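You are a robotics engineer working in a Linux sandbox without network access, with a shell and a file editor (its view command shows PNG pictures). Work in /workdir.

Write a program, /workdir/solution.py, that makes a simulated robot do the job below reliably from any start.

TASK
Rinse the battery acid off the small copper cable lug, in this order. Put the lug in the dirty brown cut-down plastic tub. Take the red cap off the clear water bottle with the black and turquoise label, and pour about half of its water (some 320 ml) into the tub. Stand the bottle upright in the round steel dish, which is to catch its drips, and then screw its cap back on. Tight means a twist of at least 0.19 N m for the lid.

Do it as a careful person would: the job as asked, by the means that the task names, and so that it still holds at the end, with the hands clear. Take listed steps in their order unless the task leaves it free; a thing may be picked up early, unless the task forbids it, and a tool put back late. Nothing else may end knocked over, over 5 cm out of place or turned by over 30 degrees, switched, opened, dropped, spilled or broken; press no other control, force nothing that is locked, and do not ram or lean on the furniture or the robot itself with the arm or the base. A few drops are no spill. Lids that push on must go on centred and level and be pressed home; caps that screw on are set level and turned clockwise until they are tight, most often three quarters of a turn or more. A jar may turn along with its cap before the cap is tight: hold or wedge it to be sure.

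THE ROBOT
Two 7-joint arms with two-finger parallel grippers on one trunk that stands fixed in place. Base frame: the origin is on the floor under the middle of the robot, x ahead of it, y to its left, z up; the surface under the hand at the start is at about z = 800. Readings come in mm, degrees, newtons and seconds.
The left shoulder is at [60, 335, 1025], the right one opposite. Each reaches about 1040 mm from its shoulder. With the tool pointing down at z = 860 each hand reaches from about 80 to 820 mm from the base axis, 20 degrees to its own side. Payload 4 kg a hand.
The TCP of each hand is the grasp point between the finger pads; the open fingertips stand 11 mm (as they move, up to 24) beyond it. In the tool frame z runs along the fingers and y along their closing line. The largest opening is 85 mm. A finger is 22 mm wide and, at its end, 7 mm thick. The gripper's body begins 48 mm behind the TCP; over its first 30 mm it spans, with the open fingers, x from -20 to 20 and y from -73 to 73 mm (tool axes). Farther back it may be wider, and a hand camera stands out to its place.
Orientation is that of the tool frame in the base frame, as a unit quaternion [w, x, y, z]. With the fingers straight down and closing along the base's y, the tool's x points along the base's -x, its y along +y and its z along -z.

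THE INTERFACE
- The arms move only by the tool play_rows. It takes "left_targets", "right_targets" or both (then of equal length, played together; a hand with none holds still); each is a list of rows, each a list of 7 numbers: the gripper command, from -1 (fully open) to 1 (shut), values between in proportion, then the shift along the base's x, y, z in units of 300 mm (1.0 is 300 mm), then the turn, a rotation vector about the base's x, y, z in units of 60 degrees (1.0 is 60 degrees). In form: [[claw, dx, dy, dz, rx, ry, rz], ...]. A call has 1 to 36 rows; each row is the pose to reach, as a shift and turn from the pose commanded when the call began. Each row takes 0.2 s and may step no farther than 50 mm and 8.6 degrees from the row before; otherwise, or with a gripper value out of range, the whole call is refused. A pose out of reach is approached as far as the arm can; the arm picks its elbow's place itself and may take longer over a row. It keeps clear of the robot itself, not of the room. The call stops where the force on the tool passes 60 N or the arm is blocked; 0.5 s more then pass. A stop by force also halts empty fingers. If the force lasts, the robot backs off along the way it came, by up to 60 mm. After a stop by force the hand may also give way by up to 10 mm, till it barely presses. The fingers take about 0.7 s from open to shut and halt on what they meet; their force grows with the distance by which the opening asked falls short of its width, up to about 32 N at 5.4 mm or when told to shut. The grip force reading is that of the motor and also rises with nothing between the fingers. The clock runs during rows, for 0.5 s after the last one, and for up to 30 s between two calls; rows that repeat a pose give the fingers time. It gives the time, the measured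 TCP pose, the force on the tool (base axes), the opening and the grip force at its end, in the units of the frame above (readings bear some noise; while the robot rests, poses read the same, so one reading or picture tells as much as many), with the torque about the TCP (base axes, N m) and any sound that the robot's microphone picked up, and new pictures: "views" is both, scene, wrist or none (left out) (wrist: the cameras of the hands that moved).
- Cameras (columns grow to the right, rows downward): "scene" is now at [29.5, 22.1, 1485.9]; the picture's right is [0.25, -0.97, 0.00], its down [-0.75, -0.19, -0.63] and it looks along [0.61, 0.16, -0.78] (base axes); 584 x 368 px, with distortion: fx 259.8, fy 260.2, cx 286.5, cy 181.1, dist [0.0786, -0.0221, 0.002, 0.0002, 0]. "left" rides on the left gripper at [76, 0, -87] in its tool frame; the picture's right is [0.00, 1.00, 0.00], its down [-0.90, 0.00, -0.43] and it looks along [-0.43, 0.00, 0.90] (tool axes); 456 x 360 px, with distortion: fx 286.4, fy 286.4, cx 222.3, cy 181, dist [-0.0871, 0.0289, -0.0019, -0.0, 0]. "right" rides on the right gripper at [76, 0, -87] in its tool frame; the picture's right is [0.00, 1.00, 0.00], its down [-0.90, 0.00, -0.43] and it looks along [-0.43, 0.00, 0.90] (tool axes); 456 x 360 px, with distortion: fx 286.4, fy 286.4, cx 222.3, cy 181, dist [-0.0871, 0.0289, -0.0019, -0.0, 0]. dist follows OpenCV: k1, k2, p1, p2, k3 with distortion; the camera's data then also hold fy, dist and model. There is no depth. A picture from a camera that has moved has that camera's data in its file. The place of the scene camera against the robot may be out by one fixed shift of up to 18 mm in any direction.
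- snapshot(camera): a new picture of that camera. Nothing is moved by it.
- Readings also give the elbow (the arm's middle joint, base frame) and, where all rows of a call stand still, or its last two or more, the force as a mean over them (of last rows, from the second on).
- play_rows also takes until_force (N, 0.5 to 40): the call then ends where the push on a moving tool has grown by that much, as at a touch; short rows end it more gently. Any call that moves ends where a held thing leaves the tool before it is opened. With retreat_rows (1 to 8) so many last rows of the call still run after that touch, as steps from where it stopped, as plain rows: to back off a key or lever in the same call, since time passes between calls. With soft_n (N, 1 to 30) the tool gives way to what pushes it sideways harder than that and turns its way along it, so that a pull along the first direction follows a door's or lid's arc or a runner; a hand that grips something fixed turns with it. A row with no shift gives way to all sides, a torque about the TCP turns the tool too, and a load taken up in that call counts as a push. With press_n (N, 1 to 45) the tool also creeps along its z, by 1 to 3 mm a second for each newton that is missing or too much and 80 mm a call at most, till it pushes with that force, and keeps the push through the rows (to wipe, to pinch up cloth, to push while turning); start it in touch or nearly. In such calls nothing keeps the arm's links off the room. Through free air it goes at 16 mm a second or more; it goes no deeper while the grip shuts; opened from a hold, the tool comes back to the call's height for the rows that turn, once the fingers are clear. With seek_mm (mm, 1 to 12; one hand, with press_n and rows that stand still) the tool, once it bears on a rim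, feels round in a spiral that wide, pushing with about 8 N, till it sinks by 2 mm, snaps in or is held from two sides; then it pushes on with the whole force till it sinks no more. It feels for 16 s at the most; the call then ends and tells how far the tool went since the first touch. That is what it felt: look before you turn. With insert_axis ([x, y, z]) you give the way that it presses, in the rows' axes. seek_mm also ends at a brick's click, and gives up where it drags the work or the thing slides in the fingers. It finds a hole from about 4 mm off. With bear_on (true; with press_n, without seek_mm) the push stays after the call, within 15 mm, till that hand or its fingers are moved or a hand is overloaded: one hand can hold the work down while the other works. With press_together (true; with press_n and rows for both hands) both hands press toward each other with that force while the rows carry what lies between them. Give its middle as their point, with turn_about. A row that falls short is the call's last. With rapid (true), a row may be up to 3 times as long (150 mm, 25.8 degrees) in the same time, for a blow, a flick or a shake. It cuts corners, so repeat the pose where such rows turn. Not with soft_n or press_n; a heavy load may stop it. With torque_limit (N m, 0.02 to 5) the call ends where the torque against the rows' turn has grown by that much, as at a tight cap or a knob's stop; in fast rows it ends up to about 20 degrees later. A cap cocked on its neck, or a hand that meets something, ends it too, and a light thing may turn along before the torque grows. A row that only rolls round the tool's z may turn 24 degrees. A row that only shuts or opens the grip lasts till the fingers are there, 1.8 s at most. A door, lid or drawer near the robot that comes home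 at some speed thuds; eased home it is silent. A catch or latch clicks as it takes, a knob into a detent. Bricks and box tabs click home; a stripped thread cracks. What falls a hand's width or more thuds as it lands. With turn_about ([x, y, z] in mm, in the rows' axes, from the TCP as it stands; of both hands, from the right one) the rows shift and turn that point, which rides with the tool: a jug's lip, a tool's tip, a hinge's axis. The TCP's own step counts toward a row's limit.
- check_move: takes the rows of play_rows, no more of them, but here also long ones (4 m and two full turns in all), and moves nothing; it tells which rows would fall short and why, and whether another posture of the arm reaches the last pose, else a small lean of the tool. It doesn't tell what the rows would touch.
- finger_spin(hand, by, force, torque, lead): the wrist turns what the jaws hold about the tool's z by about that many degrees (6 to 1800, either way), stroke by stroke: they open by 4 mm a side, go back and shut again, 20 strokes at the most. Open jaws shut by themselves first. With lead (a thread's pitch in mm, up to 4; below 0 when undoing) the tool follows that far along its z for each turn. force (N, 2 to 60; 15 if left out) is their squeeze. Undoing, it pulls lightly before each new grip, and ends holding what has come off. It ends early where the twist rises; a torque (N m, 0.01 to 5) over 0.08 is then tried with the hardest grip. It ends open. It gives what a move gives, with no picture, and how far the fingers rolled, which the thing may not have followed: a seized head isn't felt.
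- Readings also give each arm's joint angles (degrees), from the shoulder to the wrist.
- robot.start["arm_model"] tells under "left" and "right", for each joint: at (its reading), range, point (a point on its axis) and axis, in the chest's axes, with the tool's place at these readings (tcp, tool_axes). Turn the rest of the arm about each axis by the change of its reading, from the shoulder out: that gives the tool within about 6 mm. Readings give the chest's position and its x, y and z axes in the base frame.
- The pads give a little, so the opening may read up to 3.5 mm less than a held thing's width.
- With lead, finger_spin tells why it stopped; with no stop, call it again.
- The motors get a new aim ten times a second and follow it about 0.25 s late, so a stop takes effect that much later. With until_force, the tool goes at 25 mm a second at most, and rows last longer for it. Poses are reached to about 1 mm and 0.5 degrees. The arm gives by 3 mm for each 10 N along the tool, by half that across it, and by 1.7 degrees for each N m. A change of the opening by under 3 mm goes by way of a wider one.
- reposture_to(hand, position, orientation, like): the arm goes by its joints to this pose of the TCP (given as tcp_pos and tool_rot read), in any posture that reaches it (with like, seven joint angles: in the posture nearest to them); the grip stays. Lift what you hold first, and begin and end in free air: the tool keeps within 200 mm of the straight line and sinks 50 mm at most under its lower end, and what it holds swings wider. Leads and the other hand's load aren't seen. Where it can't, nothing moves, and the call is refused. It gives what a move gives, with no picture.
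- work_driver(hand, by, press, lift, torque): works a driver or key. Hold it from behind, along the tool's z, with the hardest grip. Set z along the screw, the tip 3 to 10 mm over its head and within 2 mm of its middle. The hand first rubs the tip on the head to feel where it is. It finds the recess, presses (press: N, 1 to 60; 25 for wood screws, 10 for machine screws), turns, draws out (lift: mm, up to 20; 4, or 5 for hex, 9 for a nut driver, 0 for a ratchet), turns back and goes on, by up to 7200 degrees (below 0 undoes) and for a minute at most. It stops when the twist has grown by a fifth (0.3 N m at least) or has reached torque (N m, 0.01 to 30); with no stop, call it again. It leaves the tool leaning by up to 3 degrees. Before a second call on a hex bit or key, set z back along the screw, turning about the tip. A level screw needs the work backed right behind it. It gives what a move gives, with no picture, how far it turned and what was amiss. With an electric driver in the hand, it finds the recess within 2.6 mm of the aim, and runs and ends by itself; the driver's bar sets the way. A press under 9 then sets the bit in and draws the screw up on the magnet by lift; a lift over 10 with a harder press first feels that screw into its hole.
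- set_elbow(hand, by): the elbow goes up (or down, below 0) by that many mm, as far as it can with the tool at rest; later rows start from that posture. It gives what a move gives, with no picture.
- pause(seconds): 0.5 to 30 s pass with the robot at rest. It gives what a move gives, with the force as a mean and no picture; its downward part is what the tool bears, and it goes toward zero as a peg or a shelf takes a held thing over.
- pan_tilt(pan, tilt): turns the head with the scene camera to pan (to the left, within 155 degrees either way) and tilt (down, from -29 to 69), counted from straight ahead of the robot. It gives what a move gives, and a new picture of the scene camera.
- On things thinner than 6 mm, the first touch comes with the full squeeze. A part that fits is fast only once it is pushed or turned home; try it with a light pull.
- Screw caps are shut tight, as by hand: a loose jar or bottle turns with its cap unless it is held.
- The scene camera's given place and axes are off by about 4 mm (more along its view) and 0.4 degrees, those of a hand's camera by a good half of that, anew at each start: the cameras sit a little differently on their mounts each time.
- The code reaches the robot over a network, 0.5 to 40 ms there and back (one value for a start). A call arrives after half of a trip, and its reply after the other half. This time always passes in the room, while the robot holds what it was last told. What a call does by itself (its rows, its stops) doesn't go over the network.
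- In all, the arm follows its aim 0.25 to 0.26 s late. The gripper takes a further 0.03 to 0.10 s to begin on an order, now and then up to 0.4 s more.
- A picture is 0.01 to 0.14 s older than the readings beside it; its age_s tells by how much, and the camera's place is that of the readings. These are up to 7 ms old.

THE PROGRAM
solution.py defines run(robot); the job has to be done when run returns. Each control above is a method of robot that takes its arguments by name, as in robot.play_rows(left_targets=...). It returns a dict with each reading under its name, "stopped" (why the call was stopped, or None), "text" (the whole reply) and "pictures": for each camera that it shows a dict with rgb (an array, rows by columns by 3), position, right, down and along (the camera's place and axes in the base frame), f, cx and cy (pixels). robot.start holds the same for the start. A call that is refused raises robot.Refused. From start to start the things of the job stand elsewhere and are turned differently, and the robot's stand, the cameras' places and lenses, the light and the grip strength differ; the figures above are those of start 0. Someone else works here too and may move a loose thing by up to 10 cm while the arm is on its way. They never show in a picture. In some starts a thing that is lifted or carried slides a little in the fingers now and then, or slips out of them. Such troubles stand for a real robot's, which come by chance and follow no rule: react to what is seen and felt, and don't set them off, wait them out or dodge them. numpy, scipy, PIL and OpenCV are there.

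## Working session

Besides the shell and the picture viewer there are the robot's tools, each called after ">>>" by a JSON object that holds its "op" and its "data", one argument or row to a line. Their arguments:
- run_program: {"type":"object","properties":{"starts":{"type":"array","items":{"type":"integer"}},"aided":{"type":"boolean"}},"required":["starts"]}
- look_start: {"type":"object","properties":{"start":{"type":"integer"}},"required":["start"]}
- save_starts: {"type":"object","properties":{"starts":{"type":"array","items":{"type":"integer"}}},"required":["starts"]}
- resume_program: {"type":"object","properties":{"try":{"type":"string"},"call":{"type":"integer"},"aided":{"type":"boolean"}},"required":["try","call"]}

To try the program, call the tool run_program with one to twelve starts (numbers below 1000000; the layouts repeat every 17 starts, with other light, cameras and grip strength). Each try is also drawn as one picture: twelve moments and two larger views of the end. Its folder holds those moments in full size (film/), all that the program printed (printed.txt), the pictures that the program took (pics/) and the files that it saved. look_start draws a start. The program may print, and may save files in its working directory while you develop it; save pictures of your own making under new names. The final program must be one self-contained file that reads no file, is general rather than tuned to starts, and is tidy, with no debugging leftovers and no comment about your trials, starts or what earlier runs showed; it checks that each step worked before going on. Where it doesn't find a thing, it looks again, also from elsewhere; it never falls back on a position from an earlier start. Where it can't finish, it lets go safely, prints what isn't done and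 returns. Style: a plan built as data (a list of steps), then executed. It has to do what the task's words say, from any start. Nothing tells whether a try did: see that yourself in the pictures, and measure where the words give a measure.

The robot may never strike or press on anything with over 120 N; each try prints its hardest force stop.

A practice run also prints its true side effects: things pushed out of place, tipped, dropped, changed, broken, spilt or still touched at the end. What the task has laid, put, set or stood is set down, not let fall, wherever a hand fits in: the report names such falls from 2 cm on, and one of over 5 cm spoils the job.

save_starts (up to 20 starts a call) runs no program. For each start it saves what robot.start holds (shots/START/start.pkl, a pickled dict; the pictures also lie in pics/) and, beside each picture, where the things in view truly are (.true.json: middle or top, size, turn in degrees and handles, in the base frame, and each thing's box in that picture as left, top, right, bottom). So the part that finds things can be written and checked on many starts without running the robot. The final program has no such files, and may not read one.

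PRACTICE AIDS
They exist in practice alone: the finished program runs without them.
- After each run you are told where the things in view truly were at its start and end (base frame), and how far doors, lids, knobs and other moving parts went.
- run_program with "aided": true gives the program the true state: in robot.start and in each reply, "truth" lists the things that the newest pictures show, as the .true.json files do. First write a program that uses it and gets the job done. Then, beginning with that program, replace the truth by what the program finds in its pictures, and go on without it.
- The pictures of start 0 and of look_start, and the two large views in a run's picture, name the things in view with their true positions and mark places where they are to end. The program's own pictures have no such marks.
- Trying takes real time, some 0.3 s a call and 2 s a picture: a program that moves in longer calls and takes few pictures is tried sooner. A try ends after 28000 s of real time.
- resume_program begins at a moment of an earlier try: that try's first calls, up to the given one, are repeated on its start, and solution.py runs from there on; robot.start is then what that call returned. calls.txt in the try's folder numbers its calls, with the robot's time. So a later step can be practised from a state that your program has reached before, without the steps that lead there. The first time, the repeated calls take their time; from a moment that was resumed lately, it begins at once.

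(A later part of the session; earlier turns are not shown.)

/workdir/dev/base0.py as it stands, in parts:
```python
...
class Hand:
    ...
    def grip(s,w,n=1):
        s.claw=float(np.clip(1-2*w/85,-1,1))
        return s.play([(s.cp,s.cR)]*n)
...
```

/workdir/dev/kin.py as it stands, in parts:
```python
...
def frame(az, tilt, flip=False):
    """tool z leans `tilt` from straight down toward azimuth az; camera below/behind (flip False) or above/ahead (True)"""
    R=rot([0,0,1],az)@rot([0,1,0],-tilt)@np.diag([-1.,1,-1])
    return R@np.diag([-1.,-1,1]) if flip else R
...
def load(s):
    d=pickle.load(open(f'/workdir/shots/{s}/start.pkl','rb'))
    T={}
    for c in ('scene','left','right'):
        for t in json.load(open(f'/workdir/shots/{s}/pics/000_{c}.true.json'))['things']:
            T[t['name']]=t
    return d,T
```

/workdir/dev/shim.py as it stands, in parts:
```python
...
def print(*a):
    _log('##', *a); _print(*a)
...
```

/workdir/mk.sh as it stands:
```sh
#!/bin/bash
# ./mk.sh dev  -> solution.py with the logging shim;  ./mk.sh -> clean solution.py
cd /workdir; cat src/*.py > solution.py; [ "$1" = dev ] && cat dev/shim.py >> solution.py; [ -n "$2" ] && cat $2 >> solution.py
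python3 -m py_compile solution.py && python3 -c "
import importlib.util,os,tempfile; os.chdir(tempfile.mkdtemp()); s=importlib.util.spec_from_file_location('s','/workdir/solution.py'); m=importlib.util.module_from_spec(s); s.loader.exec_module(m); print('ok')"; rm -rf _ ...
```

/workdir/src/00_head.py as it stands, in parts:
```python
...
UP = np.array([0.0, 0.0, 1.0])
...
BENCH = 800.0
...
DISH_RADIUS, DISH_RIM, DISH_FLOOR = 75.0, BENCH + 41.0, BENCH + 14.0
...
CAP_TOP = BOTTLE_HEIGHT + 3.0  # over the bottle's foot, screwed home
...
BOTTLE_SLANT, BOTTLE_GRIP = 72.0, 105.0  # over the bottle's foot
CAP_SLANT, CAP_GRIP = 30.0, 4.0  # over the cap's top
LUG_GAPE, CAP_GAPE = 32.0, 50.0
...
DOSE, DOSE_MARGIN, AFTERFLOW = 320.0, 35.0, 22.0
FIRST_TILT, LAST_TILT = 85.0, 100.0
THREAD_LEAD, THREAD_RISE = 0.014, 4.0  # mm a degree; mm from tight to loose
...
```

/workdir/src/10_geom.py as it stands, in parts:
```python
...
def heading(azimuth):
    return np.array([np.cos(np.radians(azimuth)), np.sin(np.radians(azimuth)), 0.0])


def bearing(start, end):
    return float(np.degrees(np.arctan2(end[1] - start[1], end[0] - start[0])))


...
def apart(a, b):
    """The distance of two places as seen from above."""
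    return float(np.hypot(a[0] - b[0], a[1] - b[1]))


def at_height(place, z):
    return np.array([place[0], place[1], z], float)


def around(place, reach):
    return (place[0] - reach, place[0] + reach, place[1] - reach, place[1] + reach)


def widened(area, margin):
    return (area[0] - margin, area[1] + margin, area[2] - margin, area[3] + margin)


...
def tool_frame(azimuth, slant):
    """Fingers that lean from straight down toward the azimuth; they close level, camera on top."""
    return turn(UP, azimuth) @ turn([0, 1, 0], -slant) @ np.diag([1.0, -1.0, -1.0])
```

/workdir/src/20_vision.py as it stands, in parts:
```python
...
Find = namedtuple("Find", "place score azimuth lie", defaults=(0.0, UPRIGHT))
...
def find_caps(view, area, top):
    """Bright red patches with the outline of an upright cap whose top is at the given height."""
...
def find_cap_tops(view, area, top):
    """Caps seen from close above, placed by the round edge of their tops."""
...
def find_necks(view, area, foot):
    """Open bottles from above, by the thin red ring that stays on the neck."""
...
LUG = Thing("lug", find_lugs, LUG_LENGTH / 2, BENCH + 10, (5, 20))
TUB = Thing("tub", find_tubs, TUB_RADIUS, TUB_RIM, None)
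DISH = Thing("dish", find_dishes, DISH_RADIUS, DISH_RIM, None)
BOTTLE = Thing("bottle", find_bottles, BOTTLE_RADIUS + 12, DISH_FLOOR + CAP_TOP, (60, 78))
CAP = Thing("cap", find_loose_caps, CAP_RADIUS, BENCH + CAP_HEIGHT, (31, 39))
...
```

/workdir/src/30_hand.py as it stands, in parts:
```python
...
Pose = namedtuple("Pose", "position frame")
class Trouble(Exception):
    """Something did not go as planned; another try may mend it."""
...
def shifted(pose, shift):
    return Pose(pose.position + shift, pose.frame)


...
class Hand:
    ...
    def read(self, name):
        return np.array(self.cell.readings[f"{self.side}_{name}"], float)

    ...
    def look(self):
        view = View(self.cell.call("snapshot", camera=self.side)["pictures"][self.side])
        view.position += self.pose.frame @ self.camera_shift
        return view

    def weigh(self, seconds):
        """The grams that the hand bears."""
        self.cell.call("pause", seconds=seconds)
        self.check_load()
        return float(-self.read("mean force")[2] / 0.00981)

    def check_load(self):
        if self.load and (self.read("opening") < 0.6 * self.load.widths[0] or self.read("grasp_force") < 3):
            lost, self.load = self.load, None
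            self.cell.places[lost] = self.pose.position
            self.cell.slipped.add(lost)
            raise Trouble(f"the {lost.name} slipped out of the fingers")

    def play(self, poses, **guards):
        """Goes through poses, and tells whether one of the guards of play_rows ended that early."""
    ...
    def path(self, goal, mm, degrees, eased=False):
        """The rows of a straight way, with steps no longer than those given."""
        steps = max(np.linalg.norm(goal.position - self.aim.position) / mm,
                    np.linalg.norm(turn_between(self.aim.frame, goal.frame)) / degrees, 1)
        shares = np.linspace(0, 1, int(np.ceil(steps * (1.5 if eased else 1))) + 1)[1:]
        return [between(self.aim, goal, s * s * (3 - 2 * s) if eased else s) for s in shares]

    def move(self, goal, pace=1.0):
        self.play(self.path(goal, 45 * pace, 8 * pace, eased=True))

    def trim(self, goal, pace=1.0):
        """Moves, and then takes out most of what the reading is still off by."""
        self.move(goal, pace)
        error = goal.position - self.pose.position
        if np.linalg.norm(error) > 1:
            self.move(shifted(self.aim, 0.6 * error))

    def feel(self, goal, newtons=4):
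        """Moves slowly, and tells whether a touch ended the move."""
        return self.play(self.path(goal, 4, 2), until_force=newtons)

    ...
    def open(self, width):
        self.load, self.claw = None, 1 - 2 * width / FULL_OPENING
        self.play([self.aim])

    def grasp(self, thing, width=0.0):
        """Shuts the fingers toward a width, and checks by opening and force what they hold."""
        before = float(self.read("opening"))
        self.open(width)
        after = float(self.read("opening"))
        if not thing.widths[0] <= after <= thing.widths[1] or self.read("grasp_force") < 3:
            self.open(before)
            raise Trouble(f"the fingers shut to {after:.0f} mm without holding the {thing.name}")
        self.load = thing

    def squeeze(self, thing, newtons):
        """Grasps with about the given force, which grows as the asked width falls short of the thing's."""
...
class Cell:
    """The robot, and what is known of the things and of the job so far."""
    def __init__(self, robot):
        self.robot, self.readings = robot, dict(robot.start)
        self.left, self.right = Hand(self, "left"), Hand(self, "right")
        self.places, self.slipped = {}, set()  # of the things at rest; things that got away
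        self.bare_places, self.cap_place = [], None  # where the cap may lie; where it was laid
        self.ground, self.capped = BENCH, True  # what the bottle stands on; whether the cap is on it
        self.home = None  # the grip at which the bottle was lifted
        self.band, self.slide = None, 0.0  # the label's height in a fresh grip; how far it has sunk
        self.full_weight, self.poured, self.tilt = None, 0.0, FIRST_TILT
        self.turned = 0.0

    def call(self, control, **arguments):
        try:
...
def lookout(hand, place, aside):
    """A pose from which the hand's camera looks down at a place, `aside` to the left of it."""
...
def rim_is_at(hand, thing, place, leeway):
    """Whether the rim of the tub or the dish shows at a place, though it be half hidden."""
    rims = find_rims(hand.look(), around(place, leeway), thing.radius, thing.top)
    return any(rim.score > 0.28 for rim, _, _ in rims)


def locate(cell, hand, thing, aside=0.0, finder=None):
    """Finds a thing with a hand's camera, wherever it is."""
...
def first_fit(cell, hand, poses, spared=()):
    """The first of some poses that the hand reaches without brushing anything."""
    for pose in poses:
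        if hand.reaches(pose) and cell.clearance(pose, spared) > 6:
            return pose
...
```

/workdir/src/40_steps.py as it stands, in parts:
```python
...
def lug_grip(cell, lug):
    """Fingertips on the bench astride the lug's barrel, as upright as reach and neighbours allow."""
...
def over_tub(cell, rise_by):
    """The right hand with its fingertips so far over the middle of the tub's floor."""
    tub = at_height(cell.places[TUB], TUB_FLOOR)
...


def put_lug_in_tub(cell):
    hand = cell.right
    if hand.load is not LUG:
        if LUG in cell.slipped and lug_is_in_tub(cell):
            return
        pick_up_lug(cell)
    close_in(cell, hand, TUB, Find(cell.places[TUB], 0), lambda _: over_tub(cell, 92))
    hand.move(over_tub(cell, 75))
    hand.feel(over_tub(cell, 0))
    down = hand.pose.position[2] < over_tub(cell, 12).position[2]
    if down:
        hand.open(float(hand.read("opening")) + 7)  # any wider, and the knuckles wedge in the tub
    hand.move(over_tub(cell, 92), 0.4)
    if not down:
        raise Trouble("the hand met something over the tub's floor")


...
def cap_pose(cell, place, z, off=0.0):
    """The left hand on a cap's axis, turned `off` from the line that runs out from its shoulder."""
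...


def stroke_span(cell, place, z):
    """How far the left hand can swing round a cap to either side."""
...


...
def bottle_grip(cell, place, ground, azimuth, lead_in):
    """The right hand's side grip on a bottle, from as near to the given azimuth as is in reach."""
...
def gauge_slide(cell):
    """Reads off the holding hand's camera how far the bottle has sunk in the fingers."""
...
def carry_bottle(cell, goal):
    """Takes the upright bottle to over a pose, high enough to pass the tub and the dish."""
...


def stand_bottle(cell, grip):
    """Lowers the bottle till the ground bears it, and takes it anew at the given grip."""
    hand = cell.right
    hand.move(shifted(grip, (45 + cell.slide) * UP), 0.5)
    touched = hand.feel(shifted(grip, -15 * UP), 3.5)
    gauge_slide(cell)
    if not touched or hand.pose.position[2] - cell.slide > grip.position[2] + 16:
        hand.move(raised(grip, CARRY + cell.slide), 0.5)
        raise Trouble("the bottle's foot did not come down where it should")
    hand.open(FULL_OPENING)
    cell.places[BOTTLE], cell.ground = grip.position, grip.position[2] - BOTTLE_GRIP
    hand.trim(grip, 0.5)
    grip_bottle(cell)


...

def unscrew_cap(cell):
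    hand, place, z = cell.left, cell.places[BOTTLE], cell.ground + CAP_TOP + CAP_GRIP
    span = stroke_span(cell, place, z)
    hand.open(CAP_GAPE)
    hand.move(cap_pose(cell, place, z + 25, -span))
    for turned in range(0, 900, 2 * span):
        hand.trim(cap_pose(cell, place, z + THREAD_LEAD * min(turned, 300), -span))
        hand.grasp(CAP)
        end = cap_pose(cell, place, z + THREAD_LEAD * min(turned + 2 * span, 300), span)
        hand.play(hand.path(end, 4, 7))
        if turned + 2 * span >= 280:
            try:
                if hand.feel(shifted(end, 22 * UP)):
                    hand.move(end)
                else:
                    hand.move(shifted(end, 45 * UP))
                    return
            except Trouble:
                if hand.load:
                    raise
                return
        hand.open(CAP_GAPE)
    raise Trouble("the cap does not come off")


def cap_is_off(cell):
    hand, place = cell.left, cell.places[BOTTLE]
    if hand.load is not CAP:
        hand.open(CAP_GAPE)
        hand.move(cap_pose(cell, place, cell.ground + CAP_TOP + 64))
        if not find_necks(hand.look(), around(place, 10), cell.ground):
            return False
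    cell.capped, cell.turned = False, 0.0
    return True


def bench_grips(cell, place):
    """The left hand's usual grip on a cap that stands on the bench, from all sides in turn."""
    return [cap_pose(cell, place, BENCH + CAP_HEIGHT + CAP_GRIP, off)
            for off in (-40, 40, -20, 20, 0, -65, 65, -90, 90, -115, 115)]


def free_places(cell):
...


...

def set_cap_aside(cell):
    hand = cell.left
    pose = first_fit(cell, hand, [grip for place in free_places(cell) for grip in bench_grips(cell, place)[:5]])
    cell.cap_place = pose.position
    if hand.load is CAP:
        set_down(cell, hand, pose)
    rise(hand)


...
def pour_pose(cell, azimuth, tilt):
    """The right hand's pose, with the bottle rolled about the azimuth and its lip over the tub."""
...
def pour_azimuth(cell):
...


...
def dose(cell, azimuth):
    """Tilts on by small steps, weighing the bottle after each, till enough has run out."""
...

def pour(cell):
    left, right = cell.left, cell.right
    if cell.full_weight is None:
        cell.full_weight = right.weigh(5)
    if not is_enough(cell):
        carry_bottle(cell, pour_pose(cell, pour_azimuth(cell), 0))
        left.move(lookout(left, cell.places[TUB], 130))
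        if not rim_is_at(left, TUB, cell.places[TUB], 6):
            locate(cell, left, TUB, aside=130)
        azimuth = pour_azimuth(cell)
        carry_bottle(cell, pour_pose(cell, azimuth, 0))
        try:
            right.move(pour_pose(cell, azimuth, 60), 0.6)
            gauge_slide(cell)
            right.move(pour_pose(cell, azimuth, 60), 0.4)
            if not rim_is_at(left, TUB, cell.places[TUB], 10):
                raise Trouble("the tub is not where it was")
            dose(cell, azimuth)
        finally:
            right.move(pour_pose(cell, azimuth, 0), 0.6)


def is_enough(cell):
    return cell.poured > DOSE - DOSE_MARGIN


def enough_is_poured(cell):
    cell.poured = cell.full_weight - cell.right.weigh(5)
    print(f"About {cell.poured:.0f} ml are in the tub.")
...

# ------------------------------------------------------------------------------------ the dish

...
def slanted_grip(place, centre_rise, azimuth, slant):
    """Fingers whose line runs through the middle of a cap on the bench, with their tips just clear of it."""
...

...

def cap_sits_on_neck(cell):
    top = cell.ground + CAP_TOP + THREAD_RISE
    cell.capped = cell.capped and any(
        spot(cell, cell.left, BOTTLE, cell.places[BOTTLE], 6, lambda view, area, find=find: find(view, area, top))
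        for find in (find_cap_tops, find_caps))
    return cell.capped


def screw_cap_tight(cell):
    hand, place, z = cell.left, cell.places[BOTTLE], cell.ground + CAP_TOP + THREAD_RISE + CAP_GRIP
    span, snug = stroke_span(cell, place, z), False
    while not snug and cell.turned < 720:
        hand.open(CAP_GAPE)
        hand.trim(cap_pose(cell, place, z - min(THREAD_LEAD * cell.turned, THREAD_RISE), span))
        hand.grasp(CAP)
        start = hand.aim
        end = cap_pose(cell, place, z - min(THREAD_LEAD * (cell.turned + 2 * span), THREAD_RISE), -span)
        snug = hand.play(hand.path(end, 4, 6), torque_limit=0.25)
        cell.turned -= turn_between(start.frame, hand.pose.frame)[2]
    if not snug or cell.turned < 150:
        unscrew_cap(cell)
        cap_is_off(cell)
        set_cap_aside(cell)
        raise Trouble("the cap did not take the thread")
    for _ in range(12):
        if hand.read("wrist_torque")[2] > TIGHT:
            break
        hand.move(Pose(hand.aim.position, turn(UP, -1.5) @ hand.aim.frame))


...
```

```bash
cd /workdir && python3 - <<'EOF'
p='src/40_steps.py'; s=open(p).read()
def rep(a,b,n=1):
    global s
    assert s.count(a)>=1, a
    s=s.replace(a,b) if n==0 else s.replace(a,b,n)
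i=s.index('def unscrew_cap'); j=s.index('def bench_grips')
s=s[:i]+'''def unscrew_cap(cell):
    hand, place, z = cell.left, cell.places[BOTTLE], cell.ground + CAP_TOP + CAP_GRIP
    if CAP in cell.taken and cap_is_off(cell):
        return
    span = stroke_span(cell, place, z)
    hand.open(CAP_GAPE)
    hand.move(cap_pose(cell, place, z + 25, -span))
    for turned in range(0, 900, 2 * span):
        hand.trim(cap_pose(cell, place, z + min(THREAD_LEAD * turned, THREAD_RISE), -span))
        hand.grasp(CAP)
        end = cap_pose(cell, place, z + min(THREAD_LEAD * (turned + 2 * span), THREAD_RISE), span)
        hand.play(hand.path(end, 4, 7))
        if turned + 2 * span >= 280:
            if not hand.feel(shifted(end, 22 * UP)):
                hand.move(shifted(end, 45 * UP))
                cell.capped, cell.turned = False, 0.0
                return
            hand.move(end)
        hand.open(CAP_GAPE)
    raise Trouble("the cap does not come off")


def cap_is_off(cell):
    """Whether the hand has lifted the cap away or, if it has lost it, the bare neck shows."""
    hand, place = cell.left, cell.places[BOTTLE]
    if hand.load is not CAP:
        hand.open(CAP_GAPE)
        hand.move(cap_pose(cell, place, cell.ground + CAP_TOP + 64))
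        cell.capped = not find_necks(hand.look(), around(place, 10), cell.ground)
    return not cell.capped


'''+s[j:]
rep("if LUG in cell.slipped and","if LUG in cell.taken and")
rep("cell.places[BOTTLE], cell.ground = grip.position, grip.position[2] - BOTTLE_GRIP","cell.places[BOTTLE] = grip.position")
i=s.index('def pour(cell)'); j=s.index('# ------------------------------------------------------------------------------------ the dish')
s=s[:i]+'''def pour(cell):
    left, right = cell.left, cell.right
    if cell.full_weight is None:
        cell.full_weight = right.weigh(5)
    carry_bottle(cell, pour_pose(cell, pour_azimuth(cell), 0))
    left.move(lookout(left, cell.places[TUB], 130))
    if not rim_is_at(left, TUB, cell.places[TUB], 6):
        locate(cell, left, TUB, aside=130)
        carry_bottle(cell, pour_pose(cell, pour_azimuth(cell), 0))
    azimuth = pour_azimuth(cell)
    try:
        right.move(pour_pose(cell, azimuth, 60), 0.6)
        gauge_slide(cell)
        right.move(pour_pose(cell, azimuth, 60), 0.4)
        if not rim_is_at(left, TUB, cell.places[TUB], 10):
            raise Trouble("the tub is not where it was")
        dose(cell, azimuth)
    finally:
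        right.move(pour_pose(cell, azimuth, 0), 0.6)


def enough_is_poured(cell):
    poured = cell.full_weight - cell.right.weigh(5)
    print(f"About {poured:.0f} ml are in the tub.")
    return poured > DOSE - DOSE_MARGIN


'''+s[j:]
i=s.index('def cap_sits_on_neck'); j=s.index('def screw_cap_tight')
s=s[:i]+'''def cap_sits_on_neck(cell):
    if not cell.capped:
        return False
    view, area, top = cell.left.look(), around(cell.places[BOTTLE], 6), cell.ground + CAP_TOP + THREAD_RISE
    for cap in find_cap_tops(view, area, top)[:1]:
        cell.places[BOTTLE] = cap.place
    cell.capped = bool(find_caps(view, widened(area, 3), top))
    return cell.capped


'''+s[j:]
rep("        cap_is_off(cell)\n        set_cap_aside","        set_cap_aside")
open(p,'w').write(s)
p='src/30_hand.py'; s=open(p).read()
rep("            self.cell.slipped.add(lost)\n","")
rep("        self.load = thing\n","        self.load = thing\n        self.cell.taken.add(thing)\n")
rep("self.places, self.slipped = {}, set()  # of the things at rest; things that got away","self.places, self.taken = {}, set()  # where things were last seen or left; those ever grasped")
rep("        self.ground, self.capped = BENCH, True  # what the bottle stands on; whether the cap is on it\n","")
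rep("self.full_weight, self.poured, self.tilt = None, 0.0, FIRST_TILT","self.full_weight, self.tilt = None, FIRST_TILT")
rep('''        self.turned = 0.0

''','''        self.capped, self.turned = True, 0.0

    @property
    def ground(self):
        """The height of what the bottle stands on."""
        bottle, dish = self.places.get(BOTTLE), self.places.get(DISH)
        return DISH_FLOOR if bottle is not None and dish is not None and apart(bottle, dish) < 45 else BENCH

''')
open(p,'w').write(s)
EOF
./mk.sh dev
cat > dev/feas.py <<'EOF'
# offline reach / clearance check over all layouts with jitter
import sys,glob,json; sys.path.insert(0,'/workdir/dev')
for f in sorted(glob.glob('/workdir/src/*.py')): exec(open(f).read())
import pickle
class R: start=pickle.load(open('/workdir/shots/0/start.pkl','rb'))
rng=np.random.default_rng(0); from collections import Counter; bad=Counter(); n=0
for s in range(17):
    T={}
    for f in glob.glob(f'/workdir/shots/{s}/pics/*.true.json'):
        j=json.load(open(f)); j=j if isinstance(j,list) else j.get('things',j)
        for t in j: T[t['name']]=np.array(t.get('centre',t.get('top')),float)
    for k in range(int(sys.argv[1]) if len(sys.argv)>1 else 1):
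        c=Cell(R); c.places={LUG:T['cable lug'].copy(),TUB:T['cut-down tub'].copy(),BOTTLE:T['lid'].copy(),DISH:T.get('dish',T.get('steel parts dish')).copy()}
        moved=None
        if k:
            moved=[LUG,TUB,BOTTLE,DISH][k%4]; c.places[moved]+=heading(rng.uniform(0,360))*rng.uniform(40,100); p=c.places[moved]
            if p[0]<340+moved.radius*0.5 or any(apart(p,q)<moved.radius+o.radius+5 for o,q in c.places.items() if o is not moved) or (moved is not DISH and p[0]>640): continue
        n+=1
        c.bare_places=[np.array([x,y,BENCH]) for y in range(400,641,40) for x in (510,480,540)]
        def t(name,f):
            try: return f()
            except Trouble as e: bad[name]+=1; print(s,moved and moved.name,name,e,{a.name:b[:2].round().tolist() for a,b in c.places.items()}) if bad[name]<3 else 0
        for az in (0,45,90,135): t('lug',lambda:lug_grip(c,Find(c.places[LUG],1,az)))
        t('tub',lambda:over_tub(c,0)); b=c.places[BOTTLE]
        t('span',lambda:(stroke_span(c,b,1050),stroke_span(c,b,1110))); t('grip',lambda:bottle_grip(c,b,BENCH,70,170)); t('pour',lambda:pour_azimuth(c))
        p=t('aside',lambda:first_fit(c,c.left,[g for pl in free_places(c) for g in bench_grips(c,pl)[:5]]))
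        d=c.places[DISH]; t('dish',lambda:bottle_grip(c,d,DISH_FLOOR,bearing(c.right.shoulder,d)+20,115)); c.places[BOTTLE]=d
        t('span2',lambda:stroke_span(c,d,1068)); t('regrip',lambda:bottle_grip(c,d,DISH_FLOOR,70,170))
        if p: t('pick',lambda:first_fit(c,c.left,bench_grips(c,p.position)))
        q=t('tip',lambda:first_fit(c,c.left,[Pose(at_height(pl,824),tool_frame(70,60)) for pl in free_places(c)]))
        if q: t('tip2',lambda:first_fit(c,c.left,[slanted_grip(q.position,11,70,-30)]))
        if not k: print(s,p.position[:2],round(bearing((0,0),p.frame[:,2])),q.position[:2],end='; ')
print(n,bad)
EOF
python3 dev/feas.py 25
```

```text
ok
0 [510. 480.] -22 [510. 400.]; 1 [510. 400.] -32 [510. 400.]; 1 lug lug the right hand has no room or reach to work there {'lug': [499.0, -376.0], 'tub': [494.0, -293.0], 'bottle': [354.0, 43.0], 'dish': [628.0, 137.0]}
1 lug lug the right hand has no room or reach to work there {'lug': [499.0, -376.0], 'tub': [494.0, -293.0], 'bottle': [354.0, 43.0], 'dish': [628.0, 137.0]}
2 [510. 400.] -32 [510. 400.]; 3 [510. 400.] -32 [510. 400.]; 4 [510. 440.] -27 [510. 400.]; 4 dish span2 the cap is out of the left hand's reach {'lug': [430.0, -231.0], 'tub': [485.0, 76.0], 'bottle': [826.0, 80.0], 'dish': [826.0, 80.0]}
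4 dish span2 the cap is out of the left hand's reach {'lug': [430.0, -231.0], 'tub': [485.0, 76.0], 'bottle': [817.0, 109.0], 'dish': [817.0, 109.0]}
5 [510. 400.] -32 [510. 400.]; 6 [540. 480.] -23 [510. 400.]; 7 [540. 520.] -19 [510. 400.]; 8 [510. 400.] -32 [510. 400.]; 9 [510. 400.] -32 [510. 400.]; 10 [510. 400.] -32 [510. 400.]; 11 [510. 400.] -32 [510. 400.]; 12 [510. 400.] -32 [510. 400.]; 13 [510. 480.] -22 [510. 400.]; 14 [510. 440.] -27 [510. 400.]; 15 [510. 400.] -32 [510. 400.]; 15 bottle tub the right hand has no room or reach to work there {'lug': [593.0, -66.0], 'tub': [490.0, 47.0], 'bottle': [476.0, 159.0], 'dish': [708.0, 212.0]}
16 [510. 560.] -13 [510. 400.]; 383 Counter({'lug': 5, 'span2': 2, 'tub': 1})
```

>>> {"op": "run_program", "data": {
  "starts": [2,5,6,7,8,10,11,12],
  "aided": true
}}

```text
start 2: the program ran to its end; ended at 263 s after 171 calls; force stops 0; side effects: battery water is still touched; picture: runs/014_start2/film.png
truly, at the start (base frame, mm): cable lug middle [407.0, -317.0, 805.0], turned 176.0 degrees; cut-down tub middle [427.0, -41.0, 837.0], turned 105.0 degrees; deionised water bottle middle [469.0, 171.0, 921.0], turned -103.0 degrees; dish top [712.0, 148.0, 814.0], turned 100.0 degrees; lid middle [469.0, 171.0, 1035.0], turned -103.0 degrees
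truly, at the end (base frame, mm): cut-down tub middle [429.0, -43.0, 837.0], turned 106.0 degrees; deionised water bottle middle [469.0, 172.0, 1013.0], turned -111.0 degrees; lid middle [510.0, 400.0, 811.0], turned 136.0 degrees; steel parts dish middle [712.0, 148.0, 821.0], turned 100.0 degrees; tester switch middle [718.0, 332.0, 824.0], turned to -17.9 degrees (shut -18.0, open 18.0); spotted rag middle [804.0, -10.0, 807.0], its own corners [[702.0, 100.0, 801.0], [703.0, -107.0, 801.0], [902.0, -98.0, 801.0], [911.0, 78.0, 801.0]], 74% lying open; new carbon brush middle [720.0, 470.0, 807.0], turned -50.0 degrees
truly, parts that move: centre plate turns from 0 (shut) to 360 (open) degrees: 0 at the start, 0 to 0 on the way, 0 at the end; shift fork turns from 0 (shut) to 22 (open) degrees: -0 at the start, -0 to -0 on the way, -0 at the end; drive pinion slides from 0 (shut) to 15 (open) mm: -0 at the start, -0 to -0 on the way, -0 at the end; tester switch turns from -18 (shut) to 18 (open) degrees: -17.9 at the start, -17.9 to -17.9 on the way, -17.9 at the end; growler switch turns from -18 (shut) to 18 (open) degrees: -17.9 at the start, -17.9 to -17.9 on the way, -17.9 at the end; spray trigger turns from 0 (shut) to 16 (open) degrees: -0 at the start, -0 to -0 on the way, -0 at the end
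About 330 ml are in the tub.
Tried to stand the bottle in the dish, but the bottle's foot did not come down where it should.
Tried to stand the bottle in the dish, but the bottle's foot did not come down where it should.
Tried to stand the bottle in the dish, but the bottle's foot did not come down where it should.
Tried to stand the bottle in the dish, but the bottle's foot did not come down where it should.
Tried to let go, but the bottle's foot did not come down where it should.
Not done: stand the bottle in the dish; pick up the cap; set the cap on the neck; screw the cap tight; take the hands away.

start 5: the program ran to its end; ended at 280 s after 171 calls; force stops 0; side effects: none; picture: runs/014_start5/film.png
truly, at the start (base frame, mm): cable lug middle [494.0, -170.0, 805.0], turned -37.0 degrees; cut-down tub middle [441.0, 47.0, 837.0], turned -25.0 degrees; deionised water bottle middle [382.0, 310.0, 921.0], turned 47.0 degrees; dish top [652.0, 138.0, 814.0], turned 26.0 degrees; lid middle [382.0, 310.0, 1035.0], turned 47.0 degrees
truly, at the end (base frame, mm): cut-down tub middle [441.0, 47.0, 837.0], turned -25.0 degrees; deionised water bottle middle [657.0, 143.0, 935.0], turned 13.0 degrees; dish top [652.0, 138.0, 814.0], turned 26.0 degrees; lid middle [657.0, 143.0, 1049.0], turned 15.0 degrees; steel parts dish middle [652.0, 138.0, 821.0], turned 26.0 degrees; scrap of emery cloth middle [712.0, -415.0, 806.0], its own corners [[696.0, -372.0, 805.0], [692.0, -457.0, 807.0], [729.0, -458.0, 806.0], [732.0, -374.0, 807.0]], 94% lying open; starter armature middle [791.0, -310.0, 834.0], turned -131.0 degrees; taped carton middle [755.0, -187.0, 818.0], turned -89.0 degrees; tester switch middle [718.0, 282.0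, 824.0], turned to -17.9 degrees (shut -18.0, open 18.0); shift fork middle [817.0, -289.0, 868.0], turned to -0.0 degrees (shut 0.0, open 22.0); centre plate middle [807.0, -291.0, 839.0], turned to 0.0 degrees (shut 0.0, open 360.0)
truly, parts that move: centre plate turns from 0 (shut) to 360 (open) degrees: 0 at the start, 0 to 0 on the way, 0 at the end; shift fork turns from 0 (shut) to 22 (open) degrees: -0 at the start, -0 to -0 on the way, -0 at the end; tester switch turns from -18 (shut) to 18 (open) degrees: -17.9 at the start, -17.9 to -17.9 on the way, -17.9 at the end; growler switch turns from -18 (shut) to 18 (open) degrees: -17.9 at the start, -17.9 to -17.9 on the way, -17.9 at the end; drive pinion slides from 0 (shut) to 15 (open) mm: -0 at the start, -0 to -0 on the way, -0 at the end
About 317 ml are in the tub.
The cap took 265 degrees and a twist of 0.43 N m.
The job is done.

start 6: the program ran to its end; ended at 258 s after 166 calls; force stops 0; side effects: battery water is still touched; picture: runs/014_start6/film.png
truly, at the start (base frame, mm): cable lug middle [469.0, -436.0, 805.0], turned -78.0 degrees; cut-down tub middle [518.0, -128.0, 837.0], turned 165.0 degrees; deionised water bottle middle [437.0, 363.0, 921.0], turned -131.0 degrees; dish top [655.0, 178.0, 814.0], turned 102.0 degrees; lid middle [437.0, 363.0, 1035.0], turned -131.0 degrees; tester switch middle [668.0, 282.0, 824.0], turned to -17.9 degrees (shut -18.0, open 18.0)
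truly, at the end (base frame, mm): cut-down tub middle [519.0, -129.0, 837.0], turned 164.0 degrees; deionised water bottle middle [436.0, 359.0, 1017.0], turned -125.0 degrees; tester switch middle [668.0, 282.0, 824.0], turned to -17.9 degrees (shut -18.0, open 18.0); new carbon brush middle [670.0, 420.0, 807.0], turned -50.0 degrees; new carbon brush middle [670.0, 465.0, 807.0], turned -70.0 degrees; new carbon brush middle [670.0, 510.0, 807.0], turned -90.0 degrees; steel parts dish middle [655.0, 178.0, 821.0], turned 102.0 degrees; 50 amp fuse link middle [735.0, 430.0, 804.0], turned -108.0 degrees; 30 amp fuse link middle [735.0, 490.0, 804.0], turned -78.0 degrees
truly, parts that move: tester switch turns from -18 (shut) to 18 (open) degrees: -17.9 at the start, -17.9 to -17.9 on the way, -17.9 at the end; shift fork turns from 0 (shut) to 22 (open) degrees: -0 at the start, -0 to -0 on the way, -0 at the end; centre plate turns from 0 (shut) to 360 (open) degrees: 0 at the start, 0 to 0 on the way, 0 at the end; drive pinion slides from 0 (shut) to 15 (open) mm: -0 at the start, -0 to -0 on the way, -0 at the end; plier handle turns from 0 (shut) to 42 (open) degrees: 24.1 at the start, 24.1 to 24.1 on the way, 24.1 at the end; growler switch turns from -18 (shut) to 18 (open) degrees: -17.9 at the start, -17.9 to -17.9 on the way, -17.9 at the end; vice jaw slides from 0 (shut) to 80 (open) mm: 0 at the start, 0 to 0 on the way, 0 at the end
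About 304 ml are in the tub.
Tried to stand the bottle in the dish, but the bottle's foot did not come down where it should.
Tried to stand the bottle in the dish, but the bottle's foot did not come down where it should.
Tried to stand the bottle in the dish, but the bottle's foot did not come down where it should.
Tried to stand the bottle in the dish, but the bottle's foot did not come down where it should.
Tried to let go, but the bottle's foot did not come down where it should.
Not done: stand the bottle in the dish; pick up the cap; set the cap on the neck; screw the cap tight; take the hands away.

start 7: the program ran to its end; ended at 421 s after 259 calls; force stops 0; side effects: none; picture: runs/014_start7/film.png
truly, at the start (base frame, mm): cable lug middle [360.0, -52.0, 805.0], turned 112.0 degrees; cut-down tub middle [465.0, -331.0, 837.0], turned 51.0 degrees; deionised water bottle middle [448.0, 395.0, 921.0], turned -172.0 degrees; dish top [623.0, 40.0, 815.0], turned -34.0 degrees; lid middle [448.0, 395.0, 1035.0], turned -172.0 degrees
truly, at the end (base frame, mm): cut-down tub middle [465.0, -331.0, 837.0], turned 51.0 degrees; deionised water bottle middle [622.0, 42.0, 936.0], turned 169.0 degrees; dish top [623.0, 40.0, 815.0], turned -34.0 degrees; steel parts dish middle [623.0, 40.0, 822.0], turned -34.0 degrees; scrap of emery cloth middle [662.0, -415.0, 806.0], its own corners [[646.0, -372.0, 805.0], [642.0, -457.0, 807.0], [679.0, -458.0, 806.0], [682.0, -374.0, 807.0]], 94% lying open; starter armature middle [741.0, -310.0, 834.0], turned -131.0 degrees; shift fork middle [767.0, -288.0, 868.0], turned to -0.0 degrees (shut 0.0, open 22.0); taped carton middle [705.0, -187.0, 818.0], turned -89.0 degrees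; centre plate middle [757.0, -291.0, 839.0], turned to 0.0 degrees (shut 0.0, open 360.0); tester switch middle [668.0, 282.0, 824.0], turned to -17.9 degrees (shut -18.0, open 18.0); spotted rag middle [754.0, -60.0, 807.0], its own corners [[652.0, 50.0, 800.0], [653.0, -157.0, 801.0], [852.0, -148.0, 801.0], [861.0, 28.0, 801.0]], 74% lying open; solenoid plunger middle [722.0, -405.0, 813.0], turned -80.0 degrees; carbon brush middle [690.0, -472.0, 811.0], turned 10.0 degrees; drive pinion middle [777.0, -267.0, 834.0], slid to -0.0 (shut 0.0, open 15.0); carbon brush middle [678.0, -508.0, 811.0], turned -80.0 degrees; rubber ring middle [772.0, -383.0, 806.0], turned -90.0 degrees
truly, parts that move: centre plate turns from 0 (shut) to 360 (open) degrees: 0 at the start, 0 to 0 on the way, 0 at the end; drive pinion slides from 0 (shut) to 15 (open) mm: -0 at the start, -0 to -0 on the way, -0 at the end; tester switch turns from -18 (shut) to 18 (open) degrees: -17.9 at the start, -17.9 to -17.9 on the way, -17.9 at the end; vice jaw slides from 0 (shut) to 80 (open) mm: 0 at the start, 0 to 0 on the way, 0 at the end; shift fork turns from 0 (shut) to 22 (open) degrees: -0 at the start, -0 to -0 on the way, -0 at the end; growler switch turns from -18 (shut) to 18 (open) degrees: -17.9 at the start, -17.9 to -17.9 on the way, -17.9 at the end; spray trigger turns from 0 (shut) to 16 (open) degrees: -0 at the start, -0 to -0 on the way, -0 at the end
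About 311 ml are in the tub.
Tried to set the cap on the neck, but the cap slipped out of the fingers.
Tried to pick up the cap, but the left hand did not get there: it fell short.
Tried to pick up the cap, but the left hand did not get there: it fell short.
Tried to pick up the cap, but the left hand did not get there: it fell short.
Tried to pick up the cap, but the left hand did not get there: it fell short.
Tried to let go, but the left hand did not get there: it fell short.
Not done: set the cap on the neck; screw the cap tight; take the hands away.

start 8: the program ran to its end; ended at 302 s after 185 calls; force stops 0; side effects: none; picture: runs/014_start8/film.png
truly, at the start (base frame, mm): cable lug middle [536.0, -330.0, 805.0], turned -74.0 degrees; cut-down tub middle [484.0, -203.0, 837.0], turned -90.0 degrees; deionised water bottle middle [478.0, 137.0, 921.0], turned -6.0 degrees; dish top [645.0, 92.0, 815.0], turned -168.0 degrees; lid middle [478.0, 137.0, 1035.0], turned -6.0 degrees; steel parts dish middle [645.0, 92.0, 822.0], turned -168.0 degrees
truly, at the end (base frame, mm): cut-down tub middle [485.0, -204.0, 837.0], turned -90.0 degrees; deionised water bottle middle [645.0, 96.0, 936.0], turned -19.0 degrees; dish top [648.0, 92.0, 815.0], turned -169.0 degrees; lid middle [643.0, 97.0, 1050.0], turned -23.0 degrees; scrap of emery cloth middle [662.0, -365.0, 806.0], its own corners [[646.0, -322.0, 805.0], [642.0, -407.0, 807.0], [679.0, -408.0, 806.0], [682.0, -324.0, 807.0]], 94% lying open; starter armature middle [741.0, -260.0, 834.0], turned -131.0 degrees; shift fork middle [767.0, -239.0, 868.0], turned to -0.0 degrees (shut 0.0, open 22.0); carbon brush middle [690.0, -422.0, 811.0], turned 10.0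 degrees; solenoid plunger middle [721.0, -355.0, 813.0], turned -80.0 degrees; centre plate middle [757.0, -241.0, 839.0], turned to 0.0 degrees (shut 0.0, open 360.0); taped carton middle [705.0, -137.0, 818.0], turned -89.0 degrees; steel parts dish middle [648.0, 92.0, 822.0], turned -169.0 degrees; drive pinion middle [777.0, -218.0, 834.0], slid to -0.0 (shut 0.0, open 15.0); rubber ring middle [772.0, -333.0, 806.0], turned -90.0 degrees; keeper sleeve middle [708.0, -498.0, 813.0], turned -90.0 degrees; tester switch middle [668.0, 332.0, 824.0], turned to -17.9 degrees (shut -18.0, open 18.0)
truly, parts that move: shift fork turns from 0 (shut) to 22 (open) degrees: -0 at the start, -0 to -0 on the way, -0 at the end; centre plate turns from 0 (shut) to 360 (open) degrees: 0 at the start, 0 to 0 on the way, 0 at the end; drive pinion slides from 0 (shut) to 15 (open) mm: -0 at the start, -0 to -0 on the way, -0 at the end; spray trigger turns from 0 (shut) to 16 (open) degrees: -0 at the start, -0 to -0 on the way, -0 at the end; tester switch turns from -18 (shut) to 18 (open) degrees: -17.9 at the start, -17.9 to -17.9 on the way, -17.9 at the end; growler switch turns from -18 (shut) to 18 (open) degrees: -17.9 at the start, -17.9 to -17.9 on the way, -17.9 at the end
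About 322 ml are in the tub.
The cap took 264 degrees and a twist of 0.48 N m.
The job is done.

start 10: the program ran to its end; ended at 369 s after 230 calls; force stops 0; side effects: none; picture: runs/014_start10/film.png
truly, at the start (base frame, mm): cable lug middle [462.0, -367.0, 805.0], turned -41.0 degrees; cut-down tub middle [533.0, 68.0, 837.0], turned -101.0 degrees; deionised water bottle middle [427.0, 232.0, 921.0], turned 32.0 degrees; dish top [721.0, 177.0, 814.0], turned -50.0 degrees; lid middle [427.0, 232.0, 1035.0], turned 32.0 degrees
truly, at the end (base frame, mm): cut-down tub middle [535.0, 66.0, 837.0], turned -102.0 degrees; deionised water bottle middle [723.0, 178.0, 936.0], turned 5.0 degrees; dish top [721.0, 177.0, 814.0], turned -50.0 degrees; steel parts dish middle [721.0, 177.0, 821.0], turned -50.0 degrees; tester switch middle [768.0, 382.0, 824.0], turned to -17.9 degrees (shut -18.0, open 18.0); spotted rag middle [854.0, 40.0, 807.0], its own corners [[752.0, 150.0, 800.0], [753.0, -57.0, 801.0], [952.0, -48.0, 801.0], [961.0, 128.0, 801.0]], 74% lying open; grease tin middle [950.0, 280.0, 817.0], turned -90.0 degrees; grease brush middle [953.0, 204.0, 803.0], turned 2.0 degrees; scrap of emery cloth middle [762.0, -315.0, 806.0], its own corners [[746.0, -272.0, 805.0], [742.0, -357.0, 807.0], [779.0, -358.0, 806.0], [782.0, -274.0, 807.0]], 94% lying open; taped carton middle [805.0, -87.0, 818.0], turned -89.0 degrees; lid middle [509.0, 400.0, 811.0], turned 103.0 degrees; growler switch middle [966.0, 384.0, 840.0], turned to -17.9 degrees (shut -18.0, open 18.0)
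truly, parts that move: tester switch turns from -18 (shut) to 18 (open) degrees: -17.9 at the start, -17.9 to -17.9 on the way, -17.9 at the end; growler switch turns from -18 (shut) to 18 (open) degrees: -17.9 at the start, -17.9 to -17.9 on the way, -17.9 at the end
Tried to set the cap aside, but the cap slipped out of the fingers.
Tried to set the cap aside, but the left hand did not get there: stopped in row 4 (left hand): the held thing left the tool; the commanded pose is now the measured one.
About 340 ml are in the tub.
Tried to pick up the cap, but the left hand did not get there: it fell short.
Tried to pick up the cap, but the left hand did not get there: it fell short.
Tried to pick up the cap, but the left hand did not get there: it fell short.
Tried to pick up the cap, but the left hand did not get there: it fell short.
Tried to let go, but the left hand did not get there: it fell short.
Not done: pick up the cap; set the cap on the neck; screw the cap tight; take the hands away.

start 11: the program ran to its end; ended at 284 s after 167 calls; force stops 0; side effects: none; picture: runs/014_start11/film.png
truly, at the start (base frame, mm): cable lug middle [597.0, -409.0, 805.0], turned -49.0 degrees; cut-down tub middle [483.0, -102.0, 837.0], turned 23.0 degrees; deionised water bottle middle [451.0, 165.0, 921.0], turned -157.0 degrees; dish top [671.0, 226.0, 814.0], turned -71.0 degrees; lid middle [451.0, 165.0, 1035.0], turned -157.0 degrees; steel parts dish middle [671.0, 226.0, 821.0], turned -71.0 degrees
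truly, at the end (base frame, mm): cut-down tub middle [483.0, -102.0, 837.0], turned 23.0 degrees; deionised water bottle middle [673.0, 228.0, 935.0], turned 174.0 degrees; dish top [671.0, 226.0, 814.0], turned -71.0 degrees; lid middle [673.0, 228.0, 1049.0], turned -166.0 degrees; scrap of emery cloth middle [712.0, -365.0, 806.0], its own corners [[696.0, -322.0, 805.0], [692.0, -407.0, 807.0], [729.0, -408.0, 806.0], [732.0, -324.0, 807.0]], 94% lying open; steel parts dish middle [671.0, 226.0, 821.0], turned -71.0 degrees; tester switch middle [718.0, 332.0, 824.0], turned to -17.9 degrees (shut -18.0, open 18.0); starter armature middle [791.0, -260.0, 834.0], turned -131.0 degrees; shift fork middle [817.0, -239.0, 868.0], turned to -0.0 degrees (shut 0.0, open 22.0); taped carton middle [755.0, -137.0, 818.0], turned -89.0 degrees; solenoid plunger middle [771.0, -355.0, 813.0], turned -80.0 degrees; carbon brush middle [728.0, -458.0, 811.0], turned -80.0 degrees; centre plate middle [807.0, -241.0, 839.0], turned to 0.0 degrees (shut 0.0, open 360.0)
truly, parts that move: shift fork turns from 0 (shut) to 22 (open) degrees: -0 at the start, -0 to -0 on the way, -0 at the end; centre plate turns from 0 (shut) to 360 (open) degrees: 0 at the start, 0 to 0 on the way, 0 at the end; drive pinion slides from 0 (shut) to 15 (open) mm: -0 at the start, -0 to -0 on the way, -0 at the end; tester switch turns from -18 (shut) to 18 (open) degrees: -17.9 at the start, -17.9 to -17.9 on the way, -17.9 at the end; growler switch turns from -18 (shut) to 18 (open) degrees: -17.9 at the start, -17.9 to -17.9 on the way, -17.9 at the end
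About 332 ml are in the tub.
The cap took 264 degrees and a twist of 0.52 N m.
The job is done.

start 12: the program ran to its end; ended at 306 s after 191 calls; force stops 0; side effects: none; picture: runs/014_start12/film.png
truly, at the start (base frame, mm): cable lug middle [485.0, -149.0, 805.0], turned -148.0 degrees; cut-down tub middle [417.0, 70.0, 837.0], turned -131.0 degrees; deionised water bottle middle [515.0, 210.0, 921.0], turned 0.0 degrees; dish top [675.0, 279.0, 814.0], turned 95.0 degrees; lid middle [515.0, 210.0, 1035.0], turned 0.0 degrees; steel parts dish middle [675.0, 279.0, 821.0], turned 95.0 degrees
truly, at the end (base frame, mm): cut-down tub middle [417.0, 70.0, 837.0], turned -131.0 degrees; deionised water bottle middle [681.0, 291.0, 935.0], turned -12.0 degrees; dish top [675.0, 279.0, 814.0], turned 95.0 degrees; lid middle [681.0, 291.0, 1049.0], turned -15.0 degrees; scrap of emery cloth middle [662.0, -315.0, 806.0], its own corners [[646.0, -272.0, 805.0], [642.0, -357.0, 807.0], [679.0, -358.0, 806.0], [682.0, -274.0, 807.0]], 94% lying open; starter armature middle [741.0, -210.0, 834.0], turned -131.0 degrees; carbon brush middle [690.0, -372.0, 811.0], turned 10.0 degrees; carbon brush middle [678.0, -408.0, 811.0], turned -80.0 degrees; solenoid plunger middle [721.0, -305.0, 813.0], turned -80.0 degrees; tester switch middle [668.0, 382.0, 824.0], turned to -17.9 degrees (shut -18.0, open 18.0); shift fork middle [767.0, -189.0, 868.0], turned to -0.0 degrees (shut 0.0, open 22.0); steel parts dish middle [675.0, 279.0, 821.0], turned 95.0 degrees; centre plate middle [757.0, -191.0, 839.0], turned to 0.0 degrees (shut 0.0, open 360.0); keeper sleeve middle [708.0, -448.0, 813.0], turned -90.0 degrees; taped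 carton middle [705.0, -87.0, 818.0], turned -89.0 degrees; drive pinion middle [777.0, -168.0, 834.0], slid to -0.0 (shut 0.0, open 15.0)
truly, parts that move: shift fork turns from 0 (shut) to 22 (open) degrees: -0 at the start, -0 to -0 on the way, -0 at the end; centre plate turns from 0 (shut) to 360 (open) degrees: 0 at the start, 0 to 0 on the way, 0 at the end; drive pinion slides from 0 (shut) to 15 (open) mm: -0 at the start, -0 to -0 on the way, -0 at the end; tester switch turns from -18 (shut) to 18 (open) degrees: -17.9 at the start, -17.9 to -17.9 on the way, -17.9 at the end; growler switch turns from -18 (shut) to 18 (open) degrees: -17.9 at the start, -17.9 to -17.9 on the way, -17.9 at the end
About 329 ml are in the tub.
The cap took 264 degrees and a twist of 0.67 N m.
The job is done.
```

```bash
cd /workdir
for s in 2 5 6 8 11 12 7 10; do echo -n "$s: "; grep gauge runs/014_start$s/log.txt | head -9 | sed -E 's/np.float64//g' | awk '{printf "%s/%s%s ",$2,$4,$7}'; grep gauge runs/014_start$s/log.txt | head -1 | awk '{print "b0",$6}'; done; awk '/===== stand the/,0' runs/014_start2/log.txt | grep -A3 -m1 until_force | cut -c1-170
```

```text
2: 0.0/19.4[0.03] 0.0/19.4[0.02] 0.0/19.6[0.02] 0.0/18.8[0.1] 0.0/19.0[0.01] 0.0/19.9[0.04] 0.0/19.1[0.01] 0.0/19.8[0.1] 0.0/19.8[0.08] b0 37.5
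5: 2.5/-0.6[0.39] 2.5/-0.6[0.4] 1.5/-0.2[0.16] 1.5/5.2[0.03] 1.5/5.3[0.03] 1.5/5.6[0.01] 1.5/6.2[0.01] b0 23.5
6: 1.0/-0.2[0.55] 1.0/-0.2[0.54] 1.5/-0.7[0.54] 0.0/-0.0[0.37] 0.0/9.2[0.02] 0.0/16.3[0.01] 0.0/16.1[0.01] 0.0/15.7[0.02] 0.0/15.7[0.02] b0 39.0
8: 0.0/26.9[0.03] 0.0/26.9[0.03] 0.0/26.6[0.02] 27.2/27.6[0.02] 28.0/27.7[0.01] 27.8/28.2[0.02] 27.8/27.6[0.02] 0.0/0.8[0.54] 0.0/0.4[0.52] b0 24.5
11: 0.0/-0.5[0.38] 0.0/-0.5[0.39] 0.0/-0.7[0.38] 0.0/-0.9[0.17] 1.0/-0.2[0.38] 0.0/-0.3[0.41] 0.0/-1.4[0.17] b0 20.0
12: 0.5/0.8[0.6] 0.5/0.8[0.61] 0.5/5.1[0.07] 24.5/4.9[0.29] 24.5/5.1[0.07] 10.5/5.3[0.23] 8.5/5.3[0.26] 0.0/-0.6[0.72] 0.0/10.1[0.06] b0 39.0
7: 0.0/1.0[0.51] 0.0/1.0[0.53] 3.0/5.1[0.5] 7.0/7.4[0.47] 5.0/8.8[0.3] 5.0/12.9[0.01] 5.0/12.2[0.01] b0 31.5
10: 0.0/0.2[0.41] 0.0/1.2[0.42] 0.0/0.4[0.21] 0.0/0.4[0.58] 0.0/0.5[0.21] 5.5/3.7[0.28] 5.5/3.6[0.13] b0 25.0
 203.3 play_r r 15 {'until_force': 3.5} p[714.4 149.  939.1] w70.9/28 e[ 454 -365 1165] F[-0.5 -0.4 -2.3] T[-0.03, 0.05, 0.01] q[ -4  71 -60  84   7 -15  54]
      > stopped in row 9 (right hand): the force on the tool changed by as much as was asked; the commanded pose now lies on the row's line, as far along as the tool got
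 203.3 snap 26 right lug [435. -37. 809.] y-142.0 t0; tub [429. -43. 837.] y106.0 t0; bottle [715. 150. 936.] y-130.0 t0; dish [712. 148. 821.] y100.0 t0; lid [510. 400. 
      gauge 0.0 true 19.1 band0 37.5 [0.01]
```

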